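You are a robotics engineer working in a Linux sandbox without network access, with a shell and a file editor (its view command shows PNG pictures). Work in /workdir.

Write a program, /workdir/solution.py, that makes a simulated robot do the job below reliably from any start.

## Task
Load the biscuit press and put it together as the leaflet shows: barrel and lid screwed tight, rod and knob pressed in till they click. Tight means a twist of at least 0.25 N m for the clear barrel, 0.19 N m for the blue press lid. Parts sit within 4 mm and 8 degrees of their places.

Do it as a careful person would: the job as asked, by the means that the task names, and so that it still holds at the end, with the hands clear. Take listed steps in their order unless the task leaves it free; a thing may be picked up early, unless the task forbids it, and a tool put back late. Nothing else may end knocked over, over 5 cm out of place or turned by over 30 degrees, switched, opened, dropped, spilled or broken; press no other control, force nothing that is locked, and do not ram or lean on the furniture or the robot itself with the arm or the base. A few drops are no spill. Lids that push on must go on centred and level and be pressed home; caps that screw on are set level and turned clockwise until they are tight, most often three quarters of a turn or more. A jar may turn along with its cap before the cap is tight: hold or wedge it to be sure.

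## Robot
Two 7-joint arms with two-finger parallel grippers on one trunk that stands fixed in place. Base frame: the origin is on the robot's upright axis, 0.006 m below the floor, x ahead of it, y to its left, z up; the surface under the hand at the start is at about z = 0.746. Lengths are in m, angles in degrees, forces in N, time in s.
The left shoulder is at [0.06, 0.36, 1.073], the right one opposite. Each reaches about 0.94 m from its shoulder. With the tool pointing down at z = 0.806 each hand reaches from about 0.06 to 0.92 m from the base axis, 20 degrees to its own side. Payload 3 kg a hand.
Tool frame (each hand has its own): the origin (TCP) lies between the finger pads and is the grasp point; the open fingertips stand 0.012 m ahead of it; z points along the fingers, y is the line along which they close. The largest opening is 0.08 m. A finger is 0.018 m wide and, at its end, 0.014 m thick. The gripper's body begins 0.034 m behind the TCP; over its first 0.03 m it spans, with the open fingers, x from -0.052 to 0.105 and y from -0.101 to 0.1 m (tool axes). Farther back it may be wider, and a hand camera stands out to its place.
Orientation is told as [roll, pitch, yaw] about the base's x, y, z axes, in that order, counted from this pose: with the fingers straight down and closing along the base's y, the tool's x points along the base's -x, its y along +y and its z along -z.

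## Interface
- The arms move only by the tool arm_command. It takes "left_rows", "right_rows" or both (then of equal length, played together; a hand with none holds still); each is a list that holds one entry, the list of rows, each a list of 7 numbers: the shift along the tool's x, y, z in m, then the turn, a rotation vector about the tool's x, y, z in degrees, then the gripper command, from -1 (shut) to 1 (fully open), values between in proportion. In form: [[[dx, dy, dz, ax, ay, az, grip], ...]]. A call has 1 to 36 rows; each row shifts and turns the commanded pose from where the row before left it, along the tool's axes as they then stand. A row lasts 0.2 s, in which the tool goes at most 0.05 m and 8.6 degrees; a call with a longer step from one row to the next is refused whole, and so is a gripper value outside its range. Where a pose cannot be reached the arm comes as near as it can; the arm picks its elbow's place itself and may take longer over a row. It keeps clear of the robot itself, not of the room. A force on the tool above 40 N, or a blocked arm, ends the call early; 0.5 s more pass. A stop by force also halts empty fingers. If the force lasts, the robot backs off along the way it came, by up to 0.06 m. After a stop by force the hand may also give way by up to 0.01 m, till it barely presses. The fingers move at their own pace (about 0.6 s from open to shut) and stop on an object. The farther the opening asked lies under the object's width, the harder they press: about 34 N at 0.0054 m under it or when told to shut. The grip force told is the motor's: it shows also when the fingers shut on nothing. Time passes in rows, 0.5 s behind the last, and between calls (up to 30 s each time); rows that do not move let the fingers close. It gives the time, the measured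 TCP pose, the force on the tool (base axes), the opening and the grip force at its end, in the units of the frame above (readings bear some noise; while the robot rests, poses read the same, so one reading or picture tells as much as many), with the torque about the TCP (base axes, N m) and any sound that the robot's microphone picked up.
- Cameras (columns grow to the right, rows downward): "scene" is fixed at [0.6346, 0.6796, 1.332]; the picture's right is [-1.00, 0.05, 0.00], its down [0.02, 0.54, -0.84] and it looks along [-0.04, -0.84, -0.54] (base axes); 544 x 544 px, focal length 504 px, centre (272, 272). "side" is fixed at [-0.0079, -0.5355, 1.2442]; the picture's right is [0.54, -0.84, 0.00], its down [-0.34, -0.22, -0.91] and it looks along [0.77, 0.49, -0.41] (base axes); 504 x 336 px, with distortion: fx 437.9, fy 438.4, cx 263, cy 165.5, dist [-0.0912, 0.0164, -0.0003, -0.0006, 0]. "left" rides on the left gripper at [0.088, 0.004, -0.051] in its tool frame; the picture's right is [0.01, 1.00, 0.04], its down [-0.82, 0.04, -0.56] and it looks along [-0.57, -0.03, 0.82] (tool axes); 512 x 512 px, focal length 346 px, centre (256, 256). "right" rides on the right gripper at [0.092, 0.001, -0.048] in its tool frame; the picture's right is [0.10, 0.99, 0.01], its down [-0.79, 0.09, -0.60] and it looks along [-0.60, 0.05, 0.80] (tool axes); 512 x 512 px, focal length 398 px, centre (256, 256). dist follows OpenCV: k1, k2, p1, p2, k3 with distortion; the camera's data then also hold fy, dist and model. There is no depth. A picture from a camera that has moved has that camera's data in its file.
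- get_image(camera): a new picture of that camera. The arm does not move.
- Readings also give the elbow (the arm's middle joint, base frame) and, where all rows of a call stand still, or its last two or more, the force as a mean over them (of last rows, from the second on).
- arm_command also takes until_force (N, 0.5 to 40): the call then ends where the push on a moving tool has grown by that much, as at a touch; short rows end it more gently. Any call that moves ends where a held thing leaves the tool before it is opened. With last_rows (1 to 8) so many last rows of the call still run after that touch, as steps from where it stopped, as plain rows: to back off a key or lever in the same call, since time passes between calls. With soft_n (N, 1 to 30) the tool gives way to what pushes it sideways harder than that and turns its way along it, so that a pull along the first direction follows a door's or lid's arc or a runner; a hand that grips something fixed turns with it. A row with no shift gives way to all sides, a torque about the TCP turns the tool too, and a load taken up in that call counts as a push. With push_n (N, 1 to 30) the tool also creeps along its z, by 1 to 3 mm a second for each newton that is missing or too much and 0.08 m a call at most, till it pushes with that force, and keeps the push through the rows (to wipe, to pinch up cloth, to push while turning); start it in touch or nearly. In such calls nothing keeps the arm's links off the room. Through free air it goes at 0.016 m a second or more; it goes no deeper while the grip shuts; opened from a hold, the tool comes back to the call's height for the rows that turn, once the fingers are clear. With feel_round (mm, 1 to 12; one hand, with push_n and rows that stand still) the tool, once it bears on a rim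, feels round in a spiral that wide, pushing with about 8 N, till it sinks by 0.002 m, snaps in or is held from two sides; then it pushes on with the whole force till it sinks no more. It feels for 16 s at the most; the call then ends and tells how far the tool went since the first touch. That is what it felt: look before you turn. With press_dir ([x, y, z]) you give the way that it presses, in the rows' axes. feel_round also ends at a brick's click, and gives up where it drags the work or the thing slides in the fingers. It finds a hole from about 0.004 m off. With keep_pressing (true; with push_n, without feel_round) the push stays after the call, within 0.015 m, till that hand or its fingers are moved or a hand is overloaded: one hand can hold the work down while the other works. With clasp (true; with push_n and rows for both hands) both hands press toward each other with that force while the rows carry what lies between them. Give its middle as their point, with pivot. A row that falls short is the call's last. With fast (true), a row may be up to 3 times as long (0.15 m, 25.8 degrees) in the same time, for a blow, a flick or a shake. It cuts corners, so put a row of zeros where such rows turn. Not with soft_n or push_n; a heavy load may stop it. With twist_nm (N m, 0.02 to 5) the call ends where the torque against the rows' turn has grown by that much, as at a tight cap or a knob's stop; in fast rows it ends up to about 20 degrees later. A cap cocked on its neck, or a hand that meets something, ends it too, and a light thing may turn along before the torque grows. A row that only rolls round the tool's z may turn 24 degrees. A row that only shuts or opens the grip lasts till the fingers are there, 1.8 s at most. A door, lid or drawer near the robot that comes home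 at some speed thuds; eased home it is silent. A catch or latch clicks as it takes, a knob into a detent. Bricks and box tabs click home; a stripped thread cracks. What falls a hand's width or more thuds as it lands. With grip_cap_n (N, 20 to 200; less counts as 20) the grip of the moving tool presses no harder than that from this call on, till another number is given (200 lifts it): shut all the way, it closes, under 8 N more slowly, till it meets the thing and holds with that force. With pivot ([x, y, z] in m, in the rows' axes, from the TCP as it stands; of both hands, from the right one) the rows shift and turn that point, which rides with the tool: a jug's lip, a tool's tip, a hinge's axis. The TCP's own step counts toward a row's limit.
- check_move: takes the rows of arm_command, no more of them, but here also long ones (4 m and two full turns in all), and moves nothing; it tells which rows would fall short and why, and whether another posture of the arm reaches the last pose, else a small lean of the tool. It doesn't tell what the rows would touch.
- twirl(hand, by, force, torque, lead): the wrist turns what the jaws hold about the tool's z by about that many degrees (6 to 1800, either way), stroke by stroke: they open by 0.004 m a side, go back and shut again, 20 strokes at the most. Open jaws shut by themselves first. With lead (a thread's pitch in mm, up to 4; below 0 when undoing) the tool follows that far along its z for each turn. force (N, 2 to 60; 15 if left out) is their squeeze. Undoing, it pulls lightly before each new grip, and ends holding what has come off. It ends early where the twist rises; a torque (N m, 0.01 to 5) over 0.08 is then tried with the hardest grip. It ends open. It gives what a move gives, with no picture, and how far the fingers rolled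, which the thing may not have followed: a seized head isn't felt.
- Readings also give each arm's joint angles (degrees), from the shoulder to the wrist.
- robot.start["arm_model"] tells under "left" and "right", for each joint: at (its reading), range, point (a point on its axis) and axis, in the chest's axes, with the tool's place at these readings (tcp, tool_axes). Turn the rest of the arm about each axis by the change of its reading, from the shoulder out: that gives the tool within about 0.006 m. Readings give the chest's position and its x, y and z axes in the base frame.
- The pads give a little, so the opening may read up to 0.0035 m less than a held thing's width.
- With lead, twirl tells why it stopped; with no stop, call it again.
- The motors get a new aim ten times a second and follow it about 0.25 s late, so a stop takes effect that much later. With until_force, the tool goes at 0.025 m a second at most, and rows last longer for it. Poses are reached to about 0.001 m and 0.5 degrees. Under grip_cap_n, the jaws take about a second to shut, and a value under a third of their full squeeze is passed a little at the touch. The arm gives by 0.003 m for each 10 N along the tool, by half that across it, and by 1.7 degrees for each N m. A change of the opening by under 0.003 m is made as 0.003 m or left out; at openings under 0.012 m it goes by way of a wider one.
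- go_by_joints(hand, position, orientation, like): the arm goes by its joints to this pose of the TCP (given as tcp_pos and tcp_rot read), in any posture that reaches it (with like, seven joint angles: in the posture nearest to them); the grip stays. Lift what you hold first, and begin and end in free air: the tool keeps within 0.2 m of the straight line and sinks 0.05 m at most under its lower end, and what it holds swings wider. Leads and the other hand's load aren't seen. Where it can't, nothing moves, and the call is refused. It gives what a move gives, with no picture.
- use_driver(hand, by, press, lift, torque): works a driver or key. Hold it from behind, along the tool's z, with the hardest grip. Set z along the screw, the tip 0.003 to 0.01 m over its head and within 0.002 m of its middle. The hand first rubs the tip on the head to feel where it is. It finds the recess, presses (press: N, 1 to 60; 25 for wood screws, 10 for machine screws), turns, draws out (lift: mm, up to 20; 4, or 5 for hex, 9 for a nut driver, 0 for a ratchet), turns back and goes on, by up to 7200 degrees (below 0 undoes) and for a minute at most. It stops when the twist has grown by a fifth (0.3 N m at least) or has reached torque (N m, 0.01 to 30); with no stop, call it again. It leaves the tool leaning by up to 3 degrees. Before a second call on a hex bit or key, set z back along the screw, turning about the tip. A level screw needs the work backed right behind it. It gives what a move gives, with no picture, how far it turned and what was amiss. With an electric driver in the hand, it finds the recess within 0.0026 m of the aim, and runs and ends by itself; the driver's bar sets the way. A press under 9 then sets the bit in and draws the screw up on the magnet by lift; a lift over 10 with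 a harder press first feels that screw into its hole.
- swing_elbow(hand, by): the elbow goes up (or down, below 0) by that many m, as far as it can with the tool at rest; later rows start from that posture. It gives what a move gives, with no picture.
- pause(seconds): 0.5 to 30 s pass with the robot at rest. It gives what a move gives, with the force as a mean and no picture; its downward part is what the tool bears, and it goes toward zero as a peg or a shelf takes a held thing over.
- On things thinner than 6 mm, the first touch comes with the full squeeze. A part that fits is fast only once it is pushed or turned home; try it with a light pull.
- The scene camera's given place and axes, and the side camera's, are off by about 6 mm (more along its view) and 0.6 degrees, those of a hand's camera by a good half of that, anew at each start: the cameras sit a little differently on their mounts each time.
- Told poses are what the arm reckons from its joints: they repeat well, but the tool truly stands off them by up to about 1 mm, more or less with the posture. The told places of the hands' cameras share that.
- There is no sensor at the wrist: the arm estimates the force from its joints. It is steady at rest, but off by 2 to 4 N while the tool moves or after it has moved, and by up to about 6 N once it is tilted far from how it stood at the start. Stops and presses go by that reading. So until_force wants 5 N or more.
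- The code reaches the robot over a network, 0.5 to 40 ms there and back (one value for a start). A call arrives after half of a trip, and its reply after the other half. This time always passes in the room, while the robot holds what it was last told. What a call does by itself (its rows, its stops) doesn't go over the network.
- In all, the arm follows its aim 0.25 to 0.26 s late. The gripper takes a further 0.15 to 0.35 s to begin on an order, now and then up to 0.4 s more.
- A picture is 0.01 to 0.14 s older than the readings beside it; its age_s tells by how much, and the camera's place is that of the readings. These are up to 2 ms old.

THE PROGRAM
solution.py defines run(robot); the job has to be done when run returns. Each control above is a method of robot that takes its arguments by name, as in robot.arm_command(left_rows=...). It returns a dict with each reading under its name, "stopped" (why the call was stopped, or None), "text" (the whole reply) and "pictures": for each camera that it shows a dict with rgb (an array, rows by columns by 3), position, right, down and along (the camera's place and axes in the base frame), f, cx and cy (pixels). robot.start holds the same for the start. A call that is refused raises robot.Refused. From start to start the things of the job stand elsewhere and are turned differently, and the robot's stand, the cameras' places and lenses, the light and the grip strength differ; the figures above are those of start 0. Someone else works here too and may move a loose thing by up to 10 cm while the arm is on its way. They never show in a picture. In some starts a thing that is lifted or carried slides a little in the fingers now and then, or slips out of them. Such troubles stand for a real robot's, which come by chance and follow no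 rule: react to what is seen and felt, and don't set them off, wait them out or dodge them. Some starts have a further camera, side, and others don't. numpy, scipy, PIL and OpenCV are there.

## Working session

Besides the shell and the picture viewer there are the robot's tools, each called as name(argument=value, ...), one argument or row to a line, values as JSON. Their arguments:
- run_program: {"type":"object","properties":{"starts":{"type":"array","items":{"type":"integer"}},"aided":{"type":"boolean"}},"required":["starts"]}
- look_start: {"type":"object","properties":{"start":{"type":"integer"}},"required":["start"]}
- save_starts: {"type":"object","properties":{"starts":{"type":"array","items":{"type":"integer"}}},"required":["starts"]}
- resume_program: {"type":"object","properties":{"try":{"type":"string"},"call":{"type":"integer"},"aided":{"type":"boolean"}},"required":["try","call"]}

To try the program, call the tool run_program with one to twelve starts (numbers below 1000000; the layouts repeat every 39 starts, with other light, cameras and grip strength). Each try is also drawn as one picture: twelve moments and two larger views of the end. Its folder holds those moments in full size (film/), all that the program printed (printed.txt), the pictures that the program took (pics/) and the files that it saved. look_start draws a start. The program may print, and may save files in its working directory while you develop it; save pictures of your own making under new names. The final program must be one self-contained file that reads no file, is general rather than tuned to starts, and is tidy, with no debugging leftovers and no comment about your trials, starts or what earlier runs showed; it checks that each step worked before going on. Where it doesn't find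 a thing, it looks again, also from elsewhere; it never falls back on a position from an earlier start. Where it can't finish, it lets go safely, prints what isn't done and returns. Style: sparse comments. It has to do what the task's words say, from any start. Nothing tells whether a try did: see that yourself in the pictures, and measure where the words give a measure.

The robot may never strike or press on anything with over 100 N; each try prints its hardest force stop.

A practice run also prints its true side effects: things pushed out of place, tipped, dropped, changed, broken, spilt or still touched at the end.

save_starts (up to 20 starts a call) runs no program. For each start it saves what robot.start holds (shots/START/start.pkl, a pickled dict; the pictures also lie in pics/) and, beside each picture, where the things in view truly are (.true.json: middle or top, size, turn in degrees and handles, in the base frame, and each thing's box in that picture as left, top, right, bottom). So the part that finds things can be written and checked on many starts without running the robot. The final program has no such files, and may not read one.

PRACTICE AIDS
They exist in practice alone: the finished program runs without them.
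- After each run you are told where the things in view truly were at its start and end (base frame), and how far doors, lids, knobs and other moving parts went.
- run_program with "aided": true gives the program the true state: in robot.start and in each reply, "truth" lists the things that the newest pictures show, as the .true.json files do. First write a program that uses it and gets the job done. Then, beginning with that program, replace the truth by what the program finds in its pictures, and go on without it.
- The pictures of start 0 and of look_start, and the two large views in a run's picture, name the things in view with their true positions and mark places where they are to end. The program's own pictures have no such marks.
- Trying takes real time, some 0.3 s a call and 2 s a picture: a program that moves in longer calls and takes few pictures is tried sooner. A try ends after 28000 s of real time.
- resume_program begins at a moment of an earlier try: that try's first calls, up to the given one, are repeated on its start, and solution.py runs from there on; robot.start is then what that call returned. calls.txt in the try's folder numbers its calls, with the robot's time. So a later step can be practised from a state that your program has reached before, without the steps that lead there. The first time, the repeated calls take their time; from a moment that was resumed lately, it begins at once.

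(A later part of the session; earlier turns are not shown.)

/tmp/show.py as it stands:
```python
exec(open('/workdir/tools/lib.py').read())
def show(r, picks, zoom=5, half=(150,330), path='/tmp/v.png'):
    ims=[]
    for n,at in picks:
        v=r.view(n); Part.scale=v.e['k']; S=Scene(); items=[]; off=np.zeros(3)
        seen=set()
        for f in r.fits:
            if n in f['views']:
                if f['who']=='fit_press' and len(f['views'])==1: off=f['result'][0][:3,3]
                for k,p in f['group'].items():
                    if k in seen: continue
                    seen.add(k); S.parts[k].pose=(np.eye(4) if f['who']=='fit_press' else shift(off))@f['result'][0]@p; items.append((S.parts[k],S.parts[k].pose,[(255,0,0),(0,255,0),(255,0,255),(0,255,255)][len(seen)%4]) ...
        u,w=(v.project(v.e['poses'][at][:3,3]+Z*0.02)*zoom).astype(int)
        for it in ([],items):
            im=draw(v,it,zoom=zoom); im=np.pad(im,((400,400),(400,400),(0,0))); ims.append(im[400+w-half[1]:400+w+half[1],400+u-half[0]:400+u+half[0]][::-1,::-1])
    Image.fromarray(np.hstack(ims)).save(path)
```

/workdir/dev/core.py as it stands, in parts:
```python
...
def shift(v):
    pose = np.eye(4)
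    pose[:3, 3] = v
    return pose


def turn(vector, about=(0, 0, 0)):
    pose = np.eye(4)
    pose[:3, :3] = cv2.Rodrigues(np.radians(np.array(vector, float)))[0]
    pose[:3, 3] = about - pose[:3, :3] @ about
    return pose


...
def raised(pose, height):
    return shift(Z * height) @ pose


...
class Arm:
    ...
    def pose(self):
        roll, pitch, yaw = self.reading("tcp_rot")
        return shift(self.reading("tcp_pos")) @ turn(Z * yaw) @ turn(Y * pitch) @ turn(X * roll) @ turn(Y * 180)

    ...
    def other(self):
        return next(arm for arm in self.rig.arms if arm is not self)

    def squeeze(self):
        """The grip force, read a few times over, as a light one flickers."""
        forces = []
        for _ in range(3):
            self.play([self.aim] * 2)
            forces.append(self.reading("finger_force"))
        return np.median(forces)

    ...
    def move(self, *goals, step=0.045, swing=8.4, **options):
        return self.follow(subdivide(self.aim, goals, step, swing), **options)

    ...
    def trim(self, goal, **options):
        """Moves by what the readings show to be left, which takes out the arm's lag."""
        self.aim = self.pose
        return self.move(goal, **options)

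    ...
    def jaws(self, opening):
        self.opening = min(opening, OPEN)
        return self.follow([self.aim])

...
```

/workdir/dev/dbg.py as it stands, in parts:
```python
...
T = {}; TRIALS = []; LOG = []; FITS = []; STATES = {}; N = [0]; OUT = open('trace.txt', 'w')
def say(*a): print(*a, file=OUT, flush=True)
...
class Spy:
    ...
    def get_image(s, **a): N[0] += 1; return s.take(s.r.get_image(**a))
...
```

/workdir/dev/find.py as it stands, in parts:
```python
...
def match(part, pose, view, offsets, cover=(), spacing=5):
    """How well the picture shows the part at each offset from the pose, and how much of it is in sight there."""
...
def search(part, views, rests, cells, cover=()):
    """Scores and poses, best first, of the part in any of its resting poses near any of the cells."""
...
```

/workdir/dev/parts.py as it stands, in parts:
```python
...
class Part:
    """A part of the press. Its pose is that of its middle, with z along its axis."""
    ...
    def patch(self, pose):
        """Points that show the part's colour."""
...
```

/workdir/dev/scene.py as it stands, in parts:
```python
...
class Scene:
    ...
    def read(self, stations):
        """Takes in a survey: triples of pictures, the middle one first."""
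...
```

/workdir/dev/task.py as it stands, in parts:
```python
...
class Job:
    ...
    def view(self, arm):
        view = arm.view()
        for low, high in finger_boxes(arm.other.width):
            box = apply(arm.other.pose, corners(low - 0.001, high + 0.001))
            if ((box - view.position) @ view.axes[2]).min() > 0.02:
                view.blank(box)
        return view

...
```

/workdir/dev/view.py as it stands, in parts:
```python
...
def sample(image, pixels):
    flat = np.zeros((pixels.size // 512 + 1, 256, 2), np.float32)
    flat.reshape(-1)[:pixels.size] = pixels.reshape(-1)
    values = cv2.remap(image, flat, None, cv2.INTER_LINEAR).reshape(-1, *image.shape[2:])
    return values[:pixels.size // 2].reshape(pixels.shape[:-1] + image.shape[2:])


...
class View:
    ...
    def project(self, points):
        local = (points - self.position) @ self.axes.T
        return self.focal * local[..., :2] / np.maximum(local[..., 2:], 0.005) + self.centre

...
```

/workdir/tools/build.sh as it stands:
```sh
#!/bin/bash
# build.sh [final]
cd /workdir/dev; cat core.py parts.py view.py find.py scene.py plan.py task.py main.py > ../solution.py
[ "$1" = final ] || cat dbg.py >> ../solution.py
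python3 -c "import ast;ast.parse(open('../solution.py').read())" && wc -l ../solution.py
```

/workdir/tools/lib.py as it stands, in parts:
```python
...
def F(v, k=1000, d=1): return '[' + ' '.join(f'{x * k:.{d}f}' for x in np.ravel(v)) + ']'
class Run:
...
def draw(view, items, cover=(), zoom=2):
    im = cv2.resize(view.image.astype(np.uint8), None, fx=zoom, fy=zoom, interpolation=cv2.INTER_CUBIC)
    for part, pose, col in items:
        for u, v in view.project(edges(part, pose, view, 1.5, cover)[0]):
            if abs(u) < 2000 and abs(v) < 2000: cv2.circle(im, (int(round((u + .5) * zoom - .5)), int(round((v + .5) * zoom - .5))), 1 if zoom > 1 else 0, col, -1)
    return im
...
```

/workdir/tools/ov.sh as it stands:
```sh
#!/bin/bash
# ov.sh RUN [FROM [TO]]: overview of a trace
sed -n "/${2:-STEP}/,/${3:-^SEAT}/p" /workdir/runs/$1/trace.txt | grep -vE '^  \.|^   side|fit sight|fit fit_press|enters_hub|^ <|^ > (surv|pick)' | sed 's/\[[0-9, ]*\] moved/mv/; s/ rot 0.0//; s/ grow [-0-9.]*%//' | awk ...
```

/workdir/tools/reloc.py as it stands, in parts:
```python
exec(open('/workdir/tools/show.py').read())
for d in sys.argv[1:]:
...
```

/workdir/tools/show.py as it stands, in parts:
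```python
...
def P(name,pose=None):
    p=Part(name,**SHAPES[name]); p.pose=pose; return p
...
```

```bash
cd /workdir && W=170 bash tools/ov.sh 077_start5017 | grep -v "^   spot\|presence" | head -42; echo; W=170 bash tools/ov.sh 077_start5016 'STEP.*barrel' 'STEP.*rod' | grep -E "FAILED|spot|SIGHT" | head -40;  W=170 bash tools/ov.sh 077_start5010 'STEP.*foot' 'STEP.*disc' | head -20
```

```text
STEP 0 look over the table
STEP 109 stand the foot
  fit locate foot mv [0.1 -6.5 -0.0] err [0.1 0.3 0.6] tilt 0 score 0.57 0.58
  fit locate foot mv [0.1 -6.4 0.0] err [0.1 0.4 0.6] tilt 0 score 0.65 0.65
 > set_down 127 left 
FAILED 131 stand the foot Slipped('the foot slipped out of the fingers') ['stand_foot', 'set_down', 'go', 'travel', 'follow', 'check_load']
STEP 247 stand the foot
  fit locate foot mv [-2.5 0.7 -0.0] err [0.4 0.2 0.5] tilt 0 score 0.58 0.59
  fit locate foot mv [-2.2 1.0 -0.1] err [0.7 0.6 0.5] tilt 0 score 0.69 0.70
 > set_down 264 left 
  fit calibrate foot mv [-0.3 -0.0 0.0] err [0.6 -0.0 0.5] tilt 0 mount [-0.2 -1.8 -1.6] [0.46 0.37 0.04] score 0.77 0.75
  fit calibrate foot mv [-0.3 -0.0 0.0] err [0.6 -0.0 0.5] tilt 0 mount [0.8 -1.9 -1.9] [0.43 0.20 0.05] score 0.76 0.74
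  fit calibrate foot mv [-0.2 -0.1 0.0] err [0.4 -0.1 0.5] tilt 0 mount [-2.4 2.7 -0.4] [0.01 0.51 -0.06] score 0.77 0.75
  fit calibrate foot mv [-0.2 -0.1 0.0] err [0.4 -0.1 0.5] tilt 0 mount [0.4 2.9 -1.0] [0.04 -0.07 -0.06] score 0.77 0.71
STEP 307 lay in the star disc
  fit locate disc mv [-3.7 -4.5 0.2] err [0.1 0.2 0.0] tilt 0 score 0.83 0.86
  SIGHT disc shift [0.1 0.4 0.8] turn [-0.0 0.1 0.0] relerr [-1.0 0.1 0.4] blind [-1.2 -0.3 -0.3] tilt 0
 > sink 338 left  
  fit refined disc mv [-0.1 -0.2 0.2] err [-0.0 3.0 3.7] tilt 0  score 0.23 0.14
FAILED 350 lay in the star disc Trouble('the disc is not in its place') ['fit_disc', 'add', 'check']
   press err [3.6 -0.3 0.6] score 0.69
STEP 460 lay in the star disc
  fit locate disc mv [0.9 0.9 1.7] err [1.0 0.6 2.1] tilt 0 score 0.46 0.47
  fit clear_fits disc mv [-2.7 -1.1 1.1] err [4.8 6.4 -9.6] tilt 0 score 0.32 0.23
  fit clear_fits disc mv [3.5 -1.6 1.4] err [-1.5 5.9 -9.3] tilt 0 score 0.37 0.27
  fit clear_fits disc mv [-2.3 -4.6 0.9] err [7.7 10.4 -9.8] tilt 0 score 0.30 0.17
  fit clear_fits disc mv [3.8 -5.1 0.2] err [-6.2 9.9 -10.5] tilt 0 score 0.23 0.04
  fit locate disc mv [0.1 -0.0 -0.5] rot -3.0 err [0.1 -0.4 3.1] tilt 0  score 0.58 0.53
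FAILED 472 lay in the star disc Trouble('the fingers missed the disc') ['fit_disc', 'add', 'insert', 'take', 'pick']
   press err [3.6 0.7 0.6] score 0.68
STEP 584 lay in the star disc
  fit locate dough mv [2.8 -2.5 -0.4] err [0.2 0.6 -0.8] tilt 0 score 0.83 0.86
 > set_down 611 left
  fit locate disc mv [-7.2 -16.2 -0.1] err [278.6 367.8 -10.8] tilt 0 score 0.00 0.00
  fit locate disc mv [0.2 0.5 0.2] rot -0.3 err [275.3 364.7 -16.6] tilt 0  score 0.00 0.00
FAILED 623 lay in the star disc Trouble('the disc is not where it was seen') ['fit_disc', 'add', 'insert', 'take', 'pick', 'locate']
   press err [3.6 0.7 0.6] score 0.69
STEP 732 lay in the star disc
  fit locate dough mv [-0.3 -2.2 -0.3] err [0.9 -2.0 -0.4] tilt 0 score 0.60 0.51
 > set_down 758 left
  fit locate disc mv [-2.3 -15.3 -0.1] err [-38.9 274.6 -10.8] tilt 0 score 0.00 0.00
  fit locate disc mv [-0.1 -0.2 0.0] rot 0.1 err [-42.6 271.0 -16.7] tilt 0  score 0.00 0.00

FAILED 223 screw in the barrel Trouble('the barrel is not where it was seen') ['fit_barrel', 'try_lid', 'take', 'pick', 'locate']
   spot barrel [650 42 760] z0.0 0 score 0.33 rival 0.15 err [-2 2 0] tilt 90
FAILED 347 screw in the barrel Slipped('the barrel slipped out of the fingers') ['fit_barrel', 'try_lid', 'set_down', 'go', 'travel', 'follow', 'check_load']
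   spot barrel [670 68 760] z0.0 0 score 0.39 rival 0.16 err [-2 1 0] tilt 90
FAILED 505 screw in the barrel Slipped('the lid slipped out of the fingers') ['fit_barrel', 'try_lid', 'take', 'rearrange', 'set_down', 'go', 'travel', 'follow', 'check_l
FAILED 660 screw in the barrel Slipped('the lid slipped out of the fingers') ['fit_barrel', 'try_lid', 'take', 'rearrange', 'pick', 'nudge', 'move', 'follow', 'check_load
FAILED 817 screw in the barrel Slipped('the lid slipped out of the fingers') ['fit_barrel', 'try_lid', 'take', 'rearrange', 'set_down', 'go', 'travel', 'follow', 'check_l
   spot lid [742 130 749] z1.0 0 score 0.71 rival 0.12 err [-0 0 1] tilt 180
FAILED 975 screw in the barrel Slipped('the lid slipped out of the fingers') ['fit_barrel', 'try_lid', 'take', 'rearrange', 'set_down', 'go', 'travel', 'follow', 'check_l
   spot lid [618 -32 749] z1.0 0 score 0.71 rival 0.05 err [-1 -2 1] tilt 180
FAILED 1163 screw in the barrel Slipped('the lid slipped out of the fingers') ['fit_barrel', 'try_lid', 'take', 'pick', 'nudge', 'move', 'follow', 'check_load']
  SIGHT lid shift [0.1 0.2 0.1] turn [-0.3 0.1 -0.3]
  SIGHT barrel shift [0.2 -0.2 0.1] turn [-0.2 -0.2 0.0] relerr [0.3 0.0 -0.2] blind [0.1 0.3 -0.3] tilt 0
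  SIGHT dough shift [-0.4 -0.5 -0.6] turn [-0.0 -1.7 -0.0] relerr [-0.1 -0.6 3.7] blind [0.3 -0.0 4.3] tilt 0
FAILED 1591 put in the piston Slipped('the piston slipped out of the fingers') ['add', 'insert', 'present', 'go', 'travel', 'travel', 'follow', 'check_load']
   spot piston [650 -205 750] z1.0 0 score 0.69 rival 0.18 err [-2 1 1] tilt 0
FAILED 1721 put in the piston Slipped('the piston slipped out of the fingers') ['add', 'insert', 'present', 'go', 'travel', 'travel', 'follow', 'check_load']
   spot piston [630 -173 750] z1.0 0 score 0.70 rival 0.24 err [0 -1 1] tilt 0
FAILED 1854 put in the piston Slipped('the piston slipped out of the fingers') ['add', 'insert', 'present', 'go', 'travel', 'travel', 'follow', 'check_load']
  SIGHT piston shift [0.1 -0.1 0.3] turn [0.1 -1.8 0.0] relerr [-0.3 0.5 -0.2] blind [-0.4 0.7 -0.5] tilt 0
STEP 109 stand the foot
  fit locate foot mv [3.1 3.2 0.0] err [-0.2 -0.2 0.0] tilt 0 score 0.61 0.64
  fit locate foot mv [3.6 3.6 0.1] err [0.4 0.2 0.0] tilt 0 score 0.70 0.73
 > set_down 126 left 
  fit calibrate foot mv [-2.6 -4.2 0.0] err [-47.5 66.3 -0.0] tilt 0 mount [6.8 -0.9 -5.8] [0.34 -0.57 0.00] score 0.24 0.01
  fit calibrate foot mv [-4.5 -3.0 0.0] err [-49.5 67.4 -0.0] tilt 0 mount [6.4 -2.4 -5.7] [0.23 -0.26 0.05] score 0.23 0.00
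FAILED 150 stand the foot Trouble('the foot is not where it was put') ['stand_foot', 'calibrate']
   presence foot 0.02/84 disc 0.81/2 barrel 0.42/2 dough 0.62/1 piston 0.64/5 rod 0.38/1 lid 0.75/4 collar 0.67/1 handle 0.59/2 knob 0.58/3
   spot foot [485 93 754] z1.0 0 score 0.61 rival 0.14 err [0 -4 -0] tilt 0
STEP 259 stand the foot
  fit locate foot mv [0.3 1.5 0.0] err [-0.2 -0.3 -0.1] tilt 0 score 0.59 0.60
  fit locate foot mv [0.6 2.3 0.0] err [0.1 0.5 -0.1] tilt 0 score 0.70 0.72
 > set_down 276 left 
  fit calibrate foot mv [-0.3 0.5 0.0] err [0.4 1.0 -0.1] tilt 0 mount [-2.8 0.0 2.5] [-0.06 0.37 0.02] score 0.75 0.73
  fit calibrate foot mv [-0.2 0.5 0.0] err [0.5 1.0 -0.1] tilt 0 mount [-1.6 0.1 2.3] [-0.04 0.06 0.01] score 0.75 0.72
  fit calibrate foot mv [-0.5 -0.5 0.0] err [0.1 0.5 -0.1] tilt 0 mount [1.9 3.2 -13.5] [-0.20 0.22 -0.06] score 0.75 0.72
  fit calibrate foot mv [-0.5 -0.5 0.0] err [0.1 0.5 -0.1] tilt 0 mount [2.0 3.2 -13.5] [-0.19 0.20 -0.07] score 0.75 0.72
STEP 320 lay in the star disc
```

```bash
cd /workdir && cat tools/show.py | cut -c1-260; cat > /tmp/e.py <<'EOF'
exec(open('/workdir/tools/show.py').read())
r=Run('077_start5017'); f=[f for f in r.fits if f['who']=='refined'][-1]; print(f['views'],list(f['group']))
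ims=[]
for n in f['views']:
    v=r.view(n); Part.scale=v.e['k']; d=P['disc'] if isinstance(P,dict) else P('disc'); pose=shift(v.e['T']['disc']['centre']); d.pose=pose
    ft=P['foot']; ft.pose=v.e['poses']['foot']
    print(match(d,pose,v,np.zeros((1,3)),[ft]), sample(v.hues,v.project(d.patch(pose))).mean(0), F(ft.centre-v.e['T']['foot']['centre']))
    u,w=v.project(pose[:3,3]).astype(int); im=draw(v,[(d,pose,(255,0,0))],[ft],2); ims.append(im[max(0,2*w-200):2*w+200,2*u-200:2*u+200]); ims.append(draw(v,[],[],2)[max(0,2*w-200):2*w+200,2*u-200:2*u+200])
Image.fromarray(np.hstack([i[:min(x.shape[0] for x in ims)] for i in ims])).save('/tmp/e.png')
EOF
python3 -W ignore /tmp/e.py; sed -n '/> sink 338/,/FAILED 350/p' runs/077_start5017/trace.txt | cut -c1-170
```

```text
exec(open('/workdir/tools/lib.py').read())
def side(r, f):
    """views of fit f, displaced as in the run"""
    vs=[]
    for n in f['views']:
        v=r.view(n); Part.scale=v.e['k']
        for g in r.fits:
            if g['who']=='fit_press' and g['views']==[n] and g['freedom'][0]==0: v.displace(-g['result'][0][:3,3])
        vs.append(v)
    return vs
def crop(v, items, at, zoom=5, half=(150,250)):
    u,w=(v.project(at)*zoom).astype(int); im=np.pad(draw(v,items,zoom=zoom),((600,600),(600,600),(0,0)))
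    return im[600+w-half[1]:600+w+half[1],600+u-half[0]:600+u+half[0]][::-1,::-1]
def P(name,pose=None):
    p=Part(name,**SHAPES[name]); p.pose=pose; return p
cv2.setNumThreads(1)
NOM=dict(foot=(58,25),dough=(39,80),handle=(84,16),barrel=(48,100),rod=(12,92),lid=(58,26),piston=(40.5,28))
def truek(r):
    T=r.log[-1]['T']; a=np.array([[T[n]['size'][0],T[n]['size'][2]] for n in NOM if n in T]).ravel(); b=np.ravel([NOM[n] for n in NOM if n in T]); return 1000*a@b/(b@b)
class Fake:
    def __init__(s,start): s.start=start
def job_at(r,call):
    L=pickle.load(open(r.dir+'/log.pkl','rb')); st=L[2][call]; job=Job(Fake(L[3])); job.rig.reply=st['reply']
    S = job.scene; Part.scale, S.table, S.clutter, S.bare = st['k'], st['table'], st['clutter'], st['bare']; S.press[:] = [S.parts[n] for n in st['press']]
    for n, (pose, stand) in st['parts'].items(): S.parts[n].pose, S.parts[n].stand = pose, stand
    for a, d in zip(job.arms, st['arms']): a.__dict__.update(d); a.load = {S.parts[n]: g for n, g in d['load'].items()}
    return job
[347, 350] ['disc']
 > sink 338 left  
  . 339 sink/trim l 1 408 [479.9 -0.8 779.1] [0 -0 -75] F [1 -1 -1] Tz 0.15 0.04 w 42.7 31.0  
  . 340 lower/trim l 1 409 [479.9 -0.5 778.8] [0 -1 -75] F [1 -0 -0] Tz 0.12 0.04 w 42.7 30.8  
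  . 341 release/jaws l 1 410 [480.0 -0.4 778.8] [0 -1 -75] F [1 -0 -0] Tz 0.12 0.04 w 56.7 0.2  
  . 342 release/nudge l 1 411 [479.7 -0.1 788.9] [0 -1 -75] F [2 -0 -0] Tz -0.03 -0.04 w 56.7 0.0  
  . 343 insert/nudge l 2 412 [479.5 -0.5 815.9] [0 -1 -75] F [0 -1 0] Tz -0.13 -0.07 w 56.7 0.0  
  . 344 park/travel l 18 416 [418.8 433.7 1089.3] [0 25 0] F [1 -0 -1] Tz 0.03 0.11 w 56.7 0.1  [-4 -17 -5 132 -5 90 -7]
  . 345 go/travel r 18 421 [481.0 -0.3 827.7] [0 0 120] F [-1 2 1] Tz 0.07 0.14 w 79.8 0.1  [20 26 19 126 -16 31 -68]
  . 348 check/circle_round r 6 424 [480.7 0.0 827.9] [0 0 30] F [1 1 -1] Tz -0.08 0.07 w 79.8 0.1  
  fit refined disc [347, 350] moved [-0.1 -0.2 0.2] rot 0.0 err [-0.0 3.0 3.7] tilt 0  score 0.23 0.14
FAILED 350 lay in the star disc Trouble('the disc is not in its place') ['fit_disc', 'add', 'check']Traceback (most recent call last):
  File "/tmp/e.py", line 6, in <module>
    ft=P['foot']; ft.pose=v.e['poses']['foot']
       ~^^^^^^^^
TypeError: 'function' object is not subscriptable
```

View /tmp/e.png

```text
The path /tmp/e.png does not exist. Please provide a valid path.
```

```bash
cd /workdir && sed -i "s/P\['foot'\]/P('foot')/" /tmp/e.py && python3 -W ignore /tmp/e.py; grep -h "fit refined disc" runs/0[67]*/trace.txt | awk '{print $(NF-1), $(NF-3)}' | sort | tr '\n' ';'
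```

```text
[347, 350] ['disc']
(array([0.], dtype=float32), array([1.], dtype=float32)) [ 0.0002 -0.      0.6447] [1.1 -0.3 0.6]
(array([0.7101], dtype=float32), array([1.], dtype=float32)) [ 0.2802 -0.7168 -0.2642] [1.1 -0.3 0.6]
0.23 0;0.43 0;0.48 18;0.55 0;0.58 0;0.61 0;0.62 0;0.64 0;0.65 0;0.65 0;0.66 0;0.66 0;0.67 0;0.68 0;0.69 0;0.69 0;0.69 0;0.69 0;0.70 0;0.70 0;0.70 0;0.71 0;0.71 0;0.71 0;0.71 0;0.72 0;0.72 0;0.73 0;0.73 0;0.73 0;0.73 0;0.74 0;0.74 0;0.74 0;0.74 0;0.74 0;0.75 0;0.75 0;0.75 0;0.76 0;0.76 0;0.80 0;0.84 0;
```

View /tmp/e.png

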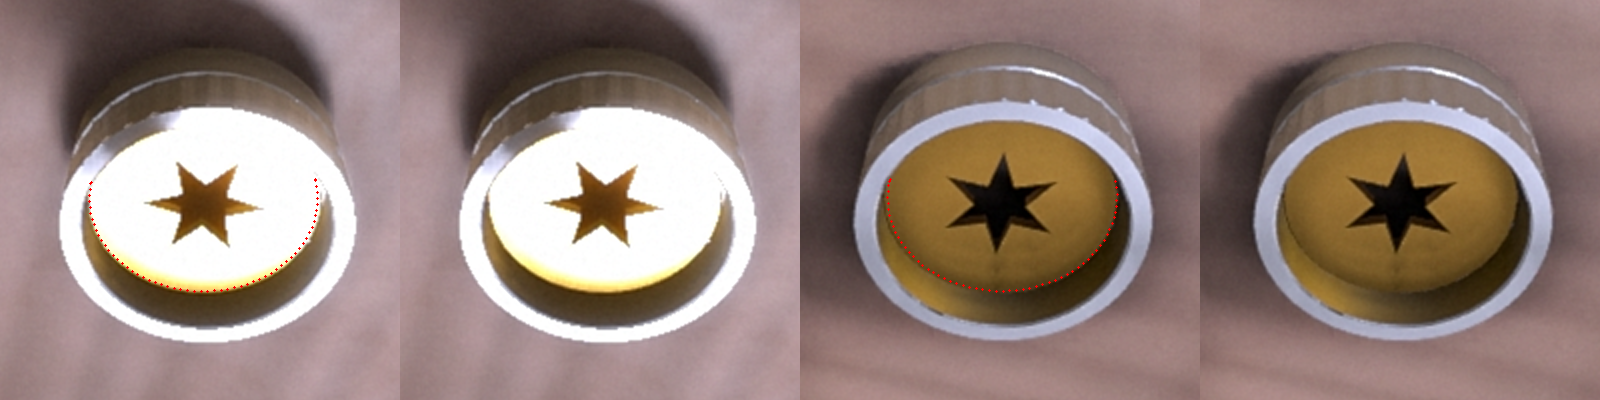

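```bash
cd /workdir && cat > tools/callseq.py <<'EOF'
import sys
L=[l.split() for l in open(f'/workdir/runs/{sys.argv[1]}/calls.txt')]; a,b=int(sys.argv[2]),int(sys.argv[3]); out=[]
for p,l in zip(L[a-2:],L[a-1:b]):
    out.append((f'[{l[0]}]' if int(l[0])%10==0 else '')+({'get_image':'IMG','go_by_joints':'J'}.get(l[3]) or '%.1f'%(float(l[1])-float(p[1]))))
print(*out)
EOF
python3 tools/callseq.py 076_start5010 215 380; echo; python3 tools/callseq.py 076_start5017 215 380; echo; sed -n '/SIGHT lid/,/> set_down/p' runs/077_start5010/trace.txt | head -70 | cut -c1-165
```

```text
IMG 1.7 0.8 IMG 1.4 [220]3.9 1.1 1.5 0.7 4.2 5.1 0.7 IMG 1.8 0.7 [230]IMG 3.3 2.5 1.1 1.9 1.2 6.1 4.0 1.1 0.8 [240]0.9 1.1 4.6 J 4.6 0.7 IMG 1.7 0.8 IMG [250]3.2 J 3.6 0.7 IMG 1.8 0.7 IMG 1.8 1.9 [260]0.9 1.6 1.1 4.4 3.4 5.0 0.7 IMG 2.2 0.7 [270]IMG 2.2 0.7 IMG 1.1 0.9 1.0 0.7 IMG 7.3 [280]1.9 4.2 0.7 IMG 1.1 2.4 1.1 1.6 1.1 1.9 [290]1.1 0.8 0.7 0.7 1.4 1.2 0.7 17.3 16.7 1.5 [300]2.6 1.5 1.9 1.6 1.4 2.5 2.0 1.9 1.7 1.3 [310]2.5 2.1 1.9 1.6 1.4 2.5 2.0 1.9 1.6 1.4 [320]2.5 1.6 1.9 1.6 1.4 2.5 2.4 2.0 1.6 1.4 [330]2.5 2.3 1.9 1.6 1.4 2.7 1.8 1.9 1.6 1.4 [340]2.5 2.3 1.9 2.0 1.3 2.6 2.0 1.9 1.6 1.3 [350]2.6 2.4 1.9 1.7 1.3 2.6 2.4 1.9 1.7 1.7 [360]1.2 1.5 3.8 0.9 0.9 1.0 4.1 1.5 0.9 1.0 [370]0.9 1.1 1.1 0.7 1.1 0.9 3.0 1.8 0.7 IMG [380]1.0

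3.8 1.2 0.7 0.8 4.2 [220]3.6 0.8 IMG 1.8 0.7 IMG 1.8 2.5 1.2 1.6 [230]1.2 9.5 3.9 1.0 1.1 3.1 4.4 0.8 IMG 1.8 [240]0.7 IMG 3.2 6.6 0.7 IMG 1.3 0.8 IMG 1.7 [250]2.0 1.1 1.2 1.1 7.9 3.2 4.5 0.8 IMG 2.2 [260]0.7 IMG 2.4 0.7 IMG 1.2 1.0 0.9 0.7 IMG [270]7.0 1.8 4.3 0.7 IMG 1.2 2.3 1.2 1.6 1.2 [280]1.9 1.1 0.8 0.7 0.8 1.5 1.1 0.8 2.2 17.1 [290]16.8 1.5 2.6 0.9 2.0 1.6 1.4 1.3 1.0 0.9 [300]1.0 1.3 1.6 0.9 1.0 0.9 1.0 0.9 1.0 3.0 [310]4.2 1.8 0.8 IMG 1.0 0.7 IMG 0.9 0.8 IMG [320]2.0 0.7 IMG 0.9 0.8 IMG 1.0 0.8 IMG 2.2 [330]0.8 IMG 1.0 0.8 IMG 1.0 0.7 IMG 1.9 0.8 [340]IMG 1.0 0.7 IMG 0.9 0.8 IMG 1.8 0.8 IMG [350]1.0 0.7 IMG 1.0 0.7 IMG 1.9 0.7 IMG 1.0 [360]0.8 IMG 1.0 0.8 IMG 1.8 0.7 IMG 1.0 0.7 [370]IMG 0.9 0.8 IMG 1.8 0.8 IMG 1.0 0.7 IMG [380]1.0

  SIGHT lid shift [-0.0 0.1 0.1] turn [0.0 0.8 0.0] relerr [-0.3 -0.1 -0.2] blind [-0.3 -0.2 -0.3] tilt 0
  . 425 park/travel l 14 546 [421.9 423.3 1087.4] [0 23 0] F [1 -1 -0] Tz 0.03 -0.15 oz 897.3 w 80.0 0.1  [-17 -18 8 133 -1 88 -9]
  . 426 go/travel r 6 547 [409.0 22.3 896.9] [0 42 -68] F [3 -2 -1] Tz -0.17 -0.08 w 59.7 32.5  [26 11 14 136 68 40 51]
  . 427 go/travel l 18 552 [391.7 114.2 827.0] [3 83 103] F [-3 2 2] Tz 0.48 -0.2 oz 896.8 w 80.0 0.0  [-10 27 18 153 107 75 -1]
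   side 429 [0.0 0.0 -1.0] 0.54
  . 430 try_lid/steadied l 3 554 [400.3 65.4 820.7] [2 83 102] F [-2 2 4] Tz 0.38 -0.19 oz 896.9 w 80.0 0.0  
  . 431 reach/trim l 8 556 [408.1 26.6 816.4] [2 83 102] F [-4 2 0] Tz 0.2 -0.23 oz 896.8 w 80.0 0.1  
  . 432 grip/jaws l 1 557 [407.7 27.8 816.4] [2 83 101] F [-4 1 0] Tz 0.3 -0.25 oz 896.8 w 52.0 0.0  
  . 433 grip/jaws l 1 558 [407.7 27.7 816.4] [2 83 101] F [-4 1 0] Tz 0.32 -0.23 oz 896.8 w 49.3 31.8  
  . 434 try_lid/trim r 3 560 [414.8 21.4 875.1] [0 42 -68] F [1 -3 -1] Tz -0.28 0.55 oz 816.4 w 59.7 32.2  
  . 435 lower/trim r 9 561 [415.1 21.5 867.3] [0 42 -68] F [3 -3 -1] Tz -0.03 0.55 oz 816.4 w 59.7 31.6 !! {'stopped': 'stopped in row 6 (right hand):'} 
  . 436 lower/nudge r 3 562 [415.1 21.6 867.0] [-0 42 -68] F [0 -4 6] Tz -0.02 0.58 oz 816.4 w 59.7 31.5  
  . 437 lower/nudge r 1 563 [415.1 21.5 867.2] [0 42 -68] F [2 -2 -0] Tz -0.09 0.58 oz 816.4 w 59.7 32.2  
  . 438 try_lid/nudge r 1 564 [414.9 21.6 872.0] [0 42 -68] F [3 -1 -2] Tz -0.2 0.57 oz 816.4 w 59.7 32.0  
  . 439 try_lid/trim r 1 565 [408.9 21.7 871.8] [0 42 -68] F [2 -2 -2] Tz -0.25 0.57 oz 816.4 w 59.7 32.1  
  . 440 lower/trim r 11 567 [408.9 22.3 862.2] [-0 42 -68] F [2 -2 -0] Tz -0.27 0.55 oz 816.2 w 59.7 31.9 !! {'stopped': 'stopped in row 8 (right hand):'} 
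  . 441 lower/nudge r 3 568 [408.9 22.4 862.2] [-0 42 -68] F [-0 -3 7] Tz -0.29 0.53 oz 816.2 w 59.7 31.9  
  . 442 lower/nudge r 1 569 [409.0 22.3 862.2] [-0 42 -68] F [2 -2 -1] Tz -0.24 0.52 oz 816.2 w 59.7 32.2  
  . 443 try_lid/feel_in r 10 586 [410.7 24.0 862.4] [-1 42 -68] F [-6 -8 11] Tz -0.24 0.51 oz 816.4 w 59.6 31.7 !! {'the right tool went since the first touch': '[0.
  . 444 try_lid/unscrew r 5 587 [412.8 25.1 874.3] [-0 42 -68] F [1 -2 -2] Tz -0.4 0.32 oz 816.1 w 59.6 31.4  
  . 445 unscrew/nudge r 6 589 [412.8 25.5 903.6] [-0 42 -68] F [3 -2 -2] Tz -0.15 0.32 oz 816.1 w 59.6 31.8  
  . 446 steadied/jaws l 1 590 [408.1 27.7 816.1] [2 83 101] F [-2 1 2] Tz 0.3 -0.16 oz 903.5 w 80.0 0.1  
  . 447 try_lid/steadied l 5 592 [392.5 115.6 827.5] [2 83 101] F [-3 -1 2] Tz 0.34 -0.19 oz 903.5 w 80.0 0.0  
 > set_down 447 right 
  SIGHT lid shift [0.2 -0.5 -0.3] turn [0.1 0.8 0.1] relerr [0.8 0.7 -0.9] blind [0.6 1.2 -0.6] tilt 0
  . 778 park/travel l 12 1122 [422.0 424.0 1088.1] [0 23 0] F [1 -1 0] Tz 0.01 -0.01 oz 1000.8 w 79.9 0.1  [-26 -18 16 132 1 88 -11]
  . 779 insert/trim r 3 1123 [335.0 -57.8 979.1] [0 42 -105] F [3 -3 -1] Tz -0.04 -0.11 w 59.8 31.9  
  . 780 insert/trim r 1 1124 [335.7 -56.4 974.2] [0 42 -105] F [2 -3 0] Tz -0.23 -0.09 w 59.8 31.7  
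 > sink 780 right  
  . 781 sink/trim r 1 1125 [336.2 -57.5 972.9] [0 43 -104] F [3 -3 -0] Tz -0.24 -0.13 w 59.8 31.8  
  . 782 lower/trim r 36 1131 [335.7 -56.9 919.8] [-0 42 -105] F [3 -4 1] Tz 0.0 -0.22 w 59.8 31.7 !! {'stopped': 'stopped in row 29 (right hand)'} 
  . 783 lower/nudge r 3 1132 [336.1 -56.7 919.6] [-0 43 -105] F [2 -4 10] Tz 0.03 -0.23 w 59.8 32.1  
  . 784 lower/nudge r 1 1133 [335.7 -57.0 919.9] [-0 42 -105] F [3 -4 -0] Tz -0.04 -0.29 w 59.8 31.7  
  . 785 sink/nudge r 1 1134 [335.9 -57.1 925.0] [-0 42 -105] F [3 -3 -2] Tz -0.01 -0.28 w 59.8 32.0  
  . 786 sink/trim r 1 1134 [335.1 -58.0 923.7] [0 42 -105] F [3 -4 -1] Tz -0.07 -0.27 w 59.8 32.6  
  . 787 lower/trim r 25 1140 [335.8 -57.6 881.7] [0 42 -105] F [3 -4 1] Tz 0.11 -0.03 w 59.8 32.3 !! {'stopped': 'stopped in row 23 (right hand)'} 
  . 788 lower/nudge r 3 1141 [336.1 -57.3 881.1] [0 42 -105] F [2 -3 8] Tz 0.06 -0.04 w 59.8 31.9  
  . 789 lower/nudge r 1 1141 [336.1 -57.6 882.0] [0 42 -105] F [3 -3 -1] Tz 0.02 0.0 w 59.8 31.8  
  . 790 sink/nudge r 1 1142 [335.9 -57.4 886.6] [0 42 -105] F [3 -3 -0] Tz -0.16 -0.02 w 59.8 31.8  
  . 791 sink/trim r 1 1143 [335.3 -59.6 885.0] [0 42 -105] F [4 -4 -0] Tz -0.01 0.08 w 59.8 32.4  
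  . 792 lower/trim r 6 1144 [335.0 -58.7 877.9] [0 42 -105] F [2 -3 -0] Tz -0.09 0.11 w 59.8 31.6 !! {'stopped': 'stopped in row 6 (right hand):'} 
  . 793 lower/nudge r 3 1146 [334.9 -59.2 877.7] [0 43 -105] F [1 -5 9] Tz -0.05 0.1 w 59.8 31.5  
  . 794 lower/nudge r 1 1146 [335.1 -59.0 877.8] [-0 43 -105] F [2 -3 -0] Tz -0.07 0.1 w 59.8 32.0  
  . 795 release/jaws r 1 1147 [335.0 -59.0 877.9] [0 42 -105] F [2 -3 -1] Tz -0.15 0.11 w 73.8 0.0  
  . 796 release/nudge r 1 1148 [335.3 -59.1 887.5] [0 42 -104] F [3 -3 -1] Tz -0.19 -0.05 w 73.8 0.1  
  . 797 insert/nudge r 8 1150 [335.5 -58.4 999.9] [0 42 -105] F [4 -3 -1] Tz 0.0 -0.15 w 73.8 0.1  
  . 798 park/travel r 19 1155 [424.1 -435.7 1096.1] [0 18 0] F [2 -0 -2] Tz -0.27 -0.18 w 73.8 0.0  [3 -21 -12 134 -6 85 -6]
  . 799 go/travel l 20 1161 [423.1 14.3 966.3] [0 -24 -145] F [0 1 -1] Tz 0.0 -0.22 w 79.9 0.1  [12 5 26 130 25 56 -124]
  . 802 go/travel l 6 1164 [364.3 54.0 965.4] [0 -24 -108] F [2 -0 1] Tz 0.0 -0.34 w 79.9 0.1  [14 -14 27 152 46 41 -104]
  . 805 go/travel l 6 1167 [313.7 54.4 965.9] [0 -24 -82] F [1 2 -2] Tz -0.07 -0.24 w 79.9 0.0  [17 -26 37 162 60 30 -80]
  fit fit_press lid [801, 804, 807] moved [-0.7 -2.4 0.0] rot 0.0 err [-0.9 0.8 1.5] tilt 0  score 0.44 0.13
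   side 801 [-0.0 -0.2 -1.9] 0.43
   side 804 [-0.0 -0.3 -1.7] 0.43
   side 807 [0.0 -0.1 -1.8] 0.45
  fit refined lid [801, 804, 807] moved [0.0 -0.3 -0.2] rot 0.0 err [-0.9 0.6 1.3] tilt 0  score 0.60 0.61
 > tighten_lid 807
  . 808 park/travel l 14 1172 [420.9 423.7 1087.0] [0 23 0] F [2 -0 0] Tz 0.0 -0.29 w 79.9 0.0  [-33 -19 22 133 2 88 -13]
  . 809 JOINTS l 1173 [-33 -19 22 133 2 88 -13] [-5 -18 -3 133 -4 88 -6] 
  . 810 go/travel r 18 1178 [335.1 -55.8 1000.2] [0 0 120] F [1 -1 -1] Tz -0.09 -0.03 w 79.8 0.0  [45 -18 3 149 1 49 -73]
  . 813 look_over_press/circle_round r 6 1180 [335.3 -56.9 1000.2] [0 -0 30] F [1 -2 -2] Tz 0.03 -0.03 w 79.8 0.0  
  fit fit_press lid [812, 815] moved [0.3 -0.0 0.0] rot 0.0 err [-0.6 0.5 1.3] tilt 0  score 0.71 0.61
  . 816 go/travel r 12 1184 [336.8 -59.6 935.2] [-0 43 -57] F [2 -1 -2] Tz -0.25 0.04 w 79.8 0.0  [27 -6 7 151 59 54 46]
  . 817 reach/trim r 12 1187 [337.0 -59.7 878.9] [0 43 -56] F [2 -2 -1] Tz -0.29 -0.17 w 79.8 0.1  
  . 818 go/travel l 18 1191 [336.4 35.7 834.2] [-2 88 89] F [-2 1 2] Tz 0.35 -0.34 w 79.9 0.0  [9 29 13 152 111 82 -2]
   side 820 [-0.0 -0.7 -1.9] 0.39
  . 821 tighten_lid/steadied l 3 1193 [336.2 -14.8 832.5] [-4 88 86] F [-4 2 2] Tz 0.28 -0.35 w 79.9 0.1  
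  . 822 reach/trim l 8 1195 [333.6 -54.8 831.0] [-4 88 86] F [-3 3 2] Tz 0.38 -0.34 w 79.9 0.1  
  . 823 grip/jaws l 1 1196 [333.6 -54.8 831.0] [-4 88 86] F [-3 2 2] Tz 0.4 -0.34 w 52.9 0.0  
  . 824 grip/jaws l 1 1198 [334.0 -55.0 831.0] [2 88 92] F [-4 3 2] Tz 0.36 -0.34 w 48.2 31.9  
 > screw 824 right lid    left
```

```bash
cd /workdir && cat > tools/dryfit.py <<'EOF'
import sys,re,glob
for f in sorted(g for a in sys.argv[1:] for g in glob.glob(f'/workdir/runs/{a}/trace.txt')):
    L=open(f).read(); k=re.search(r'END t \d+ k (\S+)',L)
    for blk in re.findall(r'try_lid/trim.*?(?:steadied/jaws|TROUBLE)',L,re.S):
        rows=[(m[1],float(m[2]),m[0]) for m in re.finditer(r'\. \d+ (\S+) [lr] \d+ \d+ \[\S+ \S+ (\S+)\].*',blk)]
        try: i=[r[0] for r in rows].index('try_lid/nudge')
        except ValueError: continue
        rim=rows[i-1][1]; low=[r[1] for r in rows[i:] if r[0].startswith('lower')]
        if not low: continue
        fe=[r for r in rows if 'feel_in' in r[0]]
        print(f.split('/')[-2].replace('start',''),k and k[1][:4],'%.1f'%(rim-low[-1]),*['f%.1f'%(rim-r[1]) for r in fe],'u%d'%(sum(r[0]=='unscrew/jaws' for r in rows)//2),end=' | ')
EOF
python3 tools/dryfit.py '05[3-9]*' '0[67]*'
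```

```text
053_154 1.00 0.9 f11.1 u0 | 053_158 0.95 0.1 f9.7 u0 | 053_160 1.02 0.2 f10.8 u0 | 053_161 0.93 9.6 u0 | 053_162 0.99 4.1 f3.8 u0 | 055_163 1.03 1.1 f3.0 u0 | 059_164 1.06 4.1 f5.0 u0 | 059_165 1.05 3.2 f2.8 u0 | 059_166 0.99 4.7 f4.4 u0 | 059_166 0.99 10.1 u0 | 059_167 0.96 -0.1 f3.9 u0 | 059_168 0.93 0.9 f5.6 u0 | 059_169 1.01 0.1 f5.2 u0 | 059_170 0.99 0.1 f10.2 u0 | 059_171 1.05 10.9 u0 | 060_165 1.05 0.1 f3.3 u0 | 062_172 1.00 -0.3 f10.2 u0 | 062_173 1.05 4.7 f4.5 u0 | 062_174 1.05 4.5 f4.7 u0 | 062_175 1.03 10.8 u0 | 062_176 1.03 4.9 f4.5 u0 | 062_178 0.97 0.2 f4.2 u0 | 062_179 0.93 0.2 f3.7 u0 | 063_180 1.05 10.9 u0 | 063_181 0.92 -0.1 f3.7 u0 | 063_182 0.93 9.4 u0 | 063_183 0.95 0.0 f4.0 u1 | 063_184 0.90 2.8 f2.6 u1 | 063_185 1.04 10.8 u0 | 063_186 0.93 3.4 f3.2 u0 | 063_187 1.01 10.6 u0 | 063_188 1.07 1.4 f3.7 u0 | 063_188 1.07 11.2 u0 | 063_188 1.07 0.3 f11.2 u0 | 063_189 1.06 11.1 u0 | 069_180 1.05 10.8 u0 | 070_184 0.92 2.7 f2.5 u0 | 070_190 0.92 3.0 f3.0 u0 | 070_191 0.98 10.2 u0 | 070_192 0.95 4.5 f4.5 u0 | 070_193 1.00 -0.1 f5.8 u0 | 070_194 0.92 4.7 f4.9 u1 | 070_195 1.02 10.1 u0 | 070_196 1.05 10.8 u0 | 070_197 0.95 0.3 f10.1 u0 | 070_198 1.01 0.5 f3.4 u0 | 075_199 1.03 0.2 f10.7 u0 | 075_200 0.93 0.8 f10.2 u0 | 075_201 0.99 4.0 f3.7 u0 | 075_202 1.03 2.9 f3.2 u0 | 075_203 1.06 5.2 f5.0 u0 | 075_204 1.05 2.9 f2.8 u0 | 075_205 0.98 4.5 f4.1 u0 | 075_206 0.96 4.0 f4.0 u0 | 075_207 0.93 0.6 f4.6 f4.6 u0 | 075_208 1.02 5.3 f5.3 u0 | 077_5010 1.05 5.0 f4.8 u0 | 077_5013 0.95 10.0 u0 | 077_5016 1.05 -0.1 f10.5 u0 | 
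```

```bash
cd /workdir && echo "077_start5010 443 exec" > resume.txt && cat > exp.py <<'EOF'
def go(s):
    L,R=s.arms
    for a in s.arms: a.opening=0; a.load={}
    def tr():
        s.rig.robot.get_image(camera='scene'); s.rig.robot.get_image(camera='left'); s.rig.robot.get_image(camera='right')
        say('TRUTH',*[(n,T[n]['centre'],T[n].get('tilt'),T[n].get('turn') or T[n].get('yaw')) for n in ('lid','barrel') if n in T])
    arm=max(s.arms,key=lambda a:a.pose[2,3]); arm.squeeze(); arm.other.squeeze(); tr(); say(T.get('lid'))
    axis=np.array(T['barrel']['centre'])
    start=arm.aim=arm.pose
    stroke=[turn(Z*a,axis)@raised(start,0.003) for a in range(0,31,5)]
    for i in range(3):
        arm.move(raised(start,0.015),step=0.003); tr()
        arm.move(*stroke,step=0.003); tr()
        arm.jaws(arm.width+0.014); arm.move(*stroke[::-1]); arm.jaws(0); tr()
go(s)
EOF
sed -i 's/exec(open(.\/workdir\/exp.py.).read(), globals(), dict(s=s))/exec(open("\/workdir\/exp.py").read(), globals(), dict(s=s))/' dev/dbg.py; bash tools/build.sh
```

```text
2245 ../solution.py
```

resume_program(
  try="076_start5010",
  call=298,
  aided=true,
)

```text
start 5010: the program ran to its end; ended at 492 s after 56 calls; force stops 1, the hardest at 40 N; side effects: pr barrel is still touched; picture: runs/078_start5010/film.png
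truly, at the start (base frame, m): press foot middle [0.73, 0.106, 0.754], turned -175.0 degrees; star disc middle [0.61, 0.172, 0.775], turned -75.0 degrees; chilled dough log middle [0.714, -0.074, 0.782], turned -170.0 degrees; white piston middle [0.511, -0.267, 0.755], turned -16.0 degrees; red dosing collar middle [0.538, -0.071, 0.75], turned -104.0 degrees; black cross handle middle [0.718, -0.008, 0.749], turned -9.0 degrees; clear barrel middle [0.475, -0.056, 0.766], turned 99.0 degrees; piston rod middle [0.59, 0.095, 0.793], turned -140.0 degrees; blue press lid middle [0.523, -0.151, 0.754], turned -172.0 degrees; blue end knob middle [0.407, 0.095, 0.75], turned -59.0 degrees; parts holder middle [0.599, 0.136, 0.757], turned -102.0 degrees; biscuit chimney middle [0.556, 0.386, 0.761], turned -100.0 degrees; biscuit fence middle [0.709, 0.375, 0.764], turned -54.0 degrees; biscuit fence middle [0.765, 0.298, 0.764], turned -54.0 degrees; biscuit rack middle [0.76, 0.353, 0.749], turned -54.0 degrees; red lollipop middle [0.822, 0.316, 0.778], turned -54.0 degrees
truly, at the end (base frame, m): press foot middle [0.336, -0.055, 0.754], turned -175.0 degrees; star disc middle [0.336, -0.054, 0.755], turned -180.0 degrees; chilled dough log middle [0.714, -0.074, 0.782], turned -170.0 degrees; white piston middle [0.511, -0.267, 0.755], turned -16.0 degrees; red dosing collar middle [0.538, -0.071, 0.75], turned -104.0 degrees; black cross handle middle [0.718, -0.008, 0.749], turned -9.0 degrees; clear barrel middle [0.439, 0.424, 1.071], turned -108.0 degrees; piston rod middle [0.59, 0.095, 0.793], turned -140.0 degrees; blue press lid middle [0.529, 0.479, 0.754], turned 25.0 degrees; blue end knob middle [0.407, 0.095, 0.75], turned -59.0 degrees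; biscuit chimney middle [0.556, 0.386, 0.761], turned -100.0 degrees; biscuit fence middle [0.709, 0.375, 0.764], turned -54.0 degrees; biscuit tree middle [0.74, 0.43, 0.779], turned -54.0 degrees
The press is loaded and put together.
```

```bash
cd /workdir && head -42 runs/078_start5010/trace.txt | cut -c1-250
```

```text
  . 444 go/squeeze r 2 448 [414.4 23.8 862.6] [-0 43 -68] F [-7 -3 8] Tz -0.15 0.65 oz 815.8 w 59.5 31.3  
  . 445 go/squeeze r 2 449 [414.5 23.8 862.6] [-0 43 -68] F [-7 -3 8] Tz -0.14 0.63 oz 815.8 w 59.5 31.9  
  . 446 go/squeeze r 2 450 [414.5 23.8 862.6] [-0 43 -68] F [-7 -3 8] Tz -0.14 0.65 oz 815.8 w 59.5 31.5  
  . 447 go/squeeze l 2 450 [412.4 29.6 815.8] [4 83 105] F [4 1 1] Tz 0.63 -0.14 oz 862.6 w 49.3 32.0  
  . 448 go/squeeze l 2 451 [412.4 29.6 815.8] [4 83 105] F [4 1 1] Tz 0.65 -0.14 oz 862.6 w 49.3 32.0  
  . 449 go/squeeze l 2 452 [412.4 29.6 815.8] [4 83 105] F [4 1 1] Tz 0.64 -0.16 oz 862.6 w 49.3 31.2  
TRUTH ('lid', [0.413, 0.026, 0.855], 0, 74.0) ('barrel', [0.413, 0.026, 0.793], 0, -45.0)
{'name': 'blue press lid', 'centre': [0.413, 0.026, 0.855], 'size': [0.061, 0.061, 0.027], 'yaw': 74.0, 'tilt': 0, 'foot_top_z': [0.841, 0.868], 'call': 452}
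  . 453 <module>/go r 5 454 [414.1 22.3 869.3] [-0 42 -68] F [-2 -3 -21] Tz -0.13 0.17 oz 822.2 w 59.5 31.9  
TRUTH ('lid', [0.413, 0.025, 0.861], 1, 74.0) ('barrel', [0.413, 0.024, 0.8], 1, -45.0)
  . 457 <module>/go r 10 457 [418.6 21.1 863.4] [-1 42 -40] F [-4 -8 -2] Tz -1.32 1.69 oz 816.3 w 58.5 28.8  
TRUTH ('lid', [0.415, 0.025, 0.855], 1, 95.0) ('barrel', [0.414, 0.024, 0.794], 1, -29.0)
  . 461 go/jaws r 1 458 [418.6 21.0 863.1] [-1 42 -40] F [2 -2 -2] Tz -0.24 0.38 oz 816.4 w 72.4 0.0  
  . 462 <module>/go r 7 460 [418.5 21.8 863.4] [-0 42 -68] F [1 -4 -1] Tz -0.22 0.28 oz 816.3 w 72.8 1.7  
  . 463 go/jaws r 1 462 [415.6 21.4 863.3] [-1 42 -68] F [-8 -8 0] Tz -0.3 0.46 oz 816.8 w 58.4 32.2  
TRUTH ('lid', [0.415, 0.023, 0.855], 1, 67.0) ('barrel', [0.415, 0.022, 0.794], 1, -31.0)
  . 467 <module>/go r 4 463 [415.0 20.7 868.9] [-1 42 -68] F [-3 -8 -22] Tz -0.19 0.43 oz 821.8 w 58.4 31.5  
TRUTH ('lid', [0.414, 0.023, 0.861], 2, 67.0) ('barrel', [0.414, 0.021, 0.799], 2, -31.0)
  . 471 <module>/go r 10 466 [416.4 22.3 863.6] [-1 43 -38] F [-7 -6 1] Tz -0.16 0.51 oz 816.2 w 58.4 32.1  
TRUTH ('lid', [0.415, 0.024, 0.855], 1, 97.0) ('barrel', [0.414, 0.022, 0.794], 2, -31.0)
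  . 475 go/jaws r 1 468 [415.1 21.7 863.4] [-2 43 -39] F [1 -1 -3] Tz -0.16 0.37 oz 816.4 w 72.4 0.1  
  . 476 <module>/go r 7 470 [418.1 21.9 863.6] [0 42 -68] F [2 -3 -1] Tz -0.08 0.42 oz 816.3 w 72.6 0.4  
  . 477 go/jaws r 1 472 [415.2 21.7 863.2] [-1 42 -68] F [-6 -6 -0] Tz -0.23 0.35 oz 816.8 w 58.6 32.3  
TRUTH ('lid', [0.415, 0.023, 0.856], 2, 66.0) ('barrel', [0.414, 0.021, 0.794], 2, -31.0)
  . 481 <module>/go r 4 473 [419.2 22.1 876.1] [0 42 -67] F [2 -2 -2] Tz -0.36 0.44 oz 816.4 w 58.6 32.4  
TRUTH ('lid', [0.419, 0.024, 0.868], 2, 66.0) ('barrel', [0.411, 0.019, 0.794], 2, -32.0)
  . 485 <module>/go r 10 476 [420.3 24.0 867.1] [-0 43 -38] F [2 2 6] Tz -0.36 0.32 oz 815.9 w 58.7 31.7  
TRUTH ('lid', [0.419, 0.025, 0.859], 1, 96.0) ('barrel', [0.411, 0.019, 0.793], 1, -32.0)
  . 489 go/jaws r 1 476 [419.5 22.9 863.3] [0 42 -38] F [1 -1 -2] Tz -0.31 0.51 oz 816.4 w 72.7 0.1  
  . 490 <module>/go r 7 478 [418.7 22.3 863.5] [0 42 -68] F [3 -2 -2] Tz -0.27 0.44 oz 816.3 w 72.7 0.0  
  . 491 go/jaws r 1 480 [419.2 22.1 863.6] [0 42 -68] F [3 -2 -2] Tz -0.25 0.42 oz 816.3 w 62.4 31.8  
TRUTH ('lid', [0.42, 0.023, 0.853], 30, 99.0) ('barrel', [0.411, 0.019, 0.794], 1, -32.0)
  . 495 park/travel r 18 482 [419.8 -47.3 898.6] [11 38 -48] F [3 -2 -2] Tz -0.29 0.36 oz 818.7 w 0.0 22.3 !! {'stopped': 'stopped in row 3 (right hand): the held thing left the tool; the commanded '} [-20 11 52 142 54 39 38]
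  . 496 park/travel r 16 486 [426.3 -434.8 1096.6] [0 18 0] F [1 -0 -2] Tz -0.24 0.45 oz 818.7 w 0.0 22.6  [-40 -22 26 134 5 85 -18]
  . 497 JOINTS r 487 [-40 -22 26 134 5 85 -18] [-6 -20 -4 134 -4 85 -8] 
  . 498 park/travel l 18 492 [422.6 423.9 1087.1] [-0 23 0] F [1 0 -1] Tz -0.09 -0.11 oz 1096.3 w 48.1 27.6 !! {'heard': 'thud'} [-17 -17 8 132 -1 88 -9]
END t 492 k 1.0516 table 0.7407 cpu 1
SEAT foot [0 0 0] disc [0 1 0]
```

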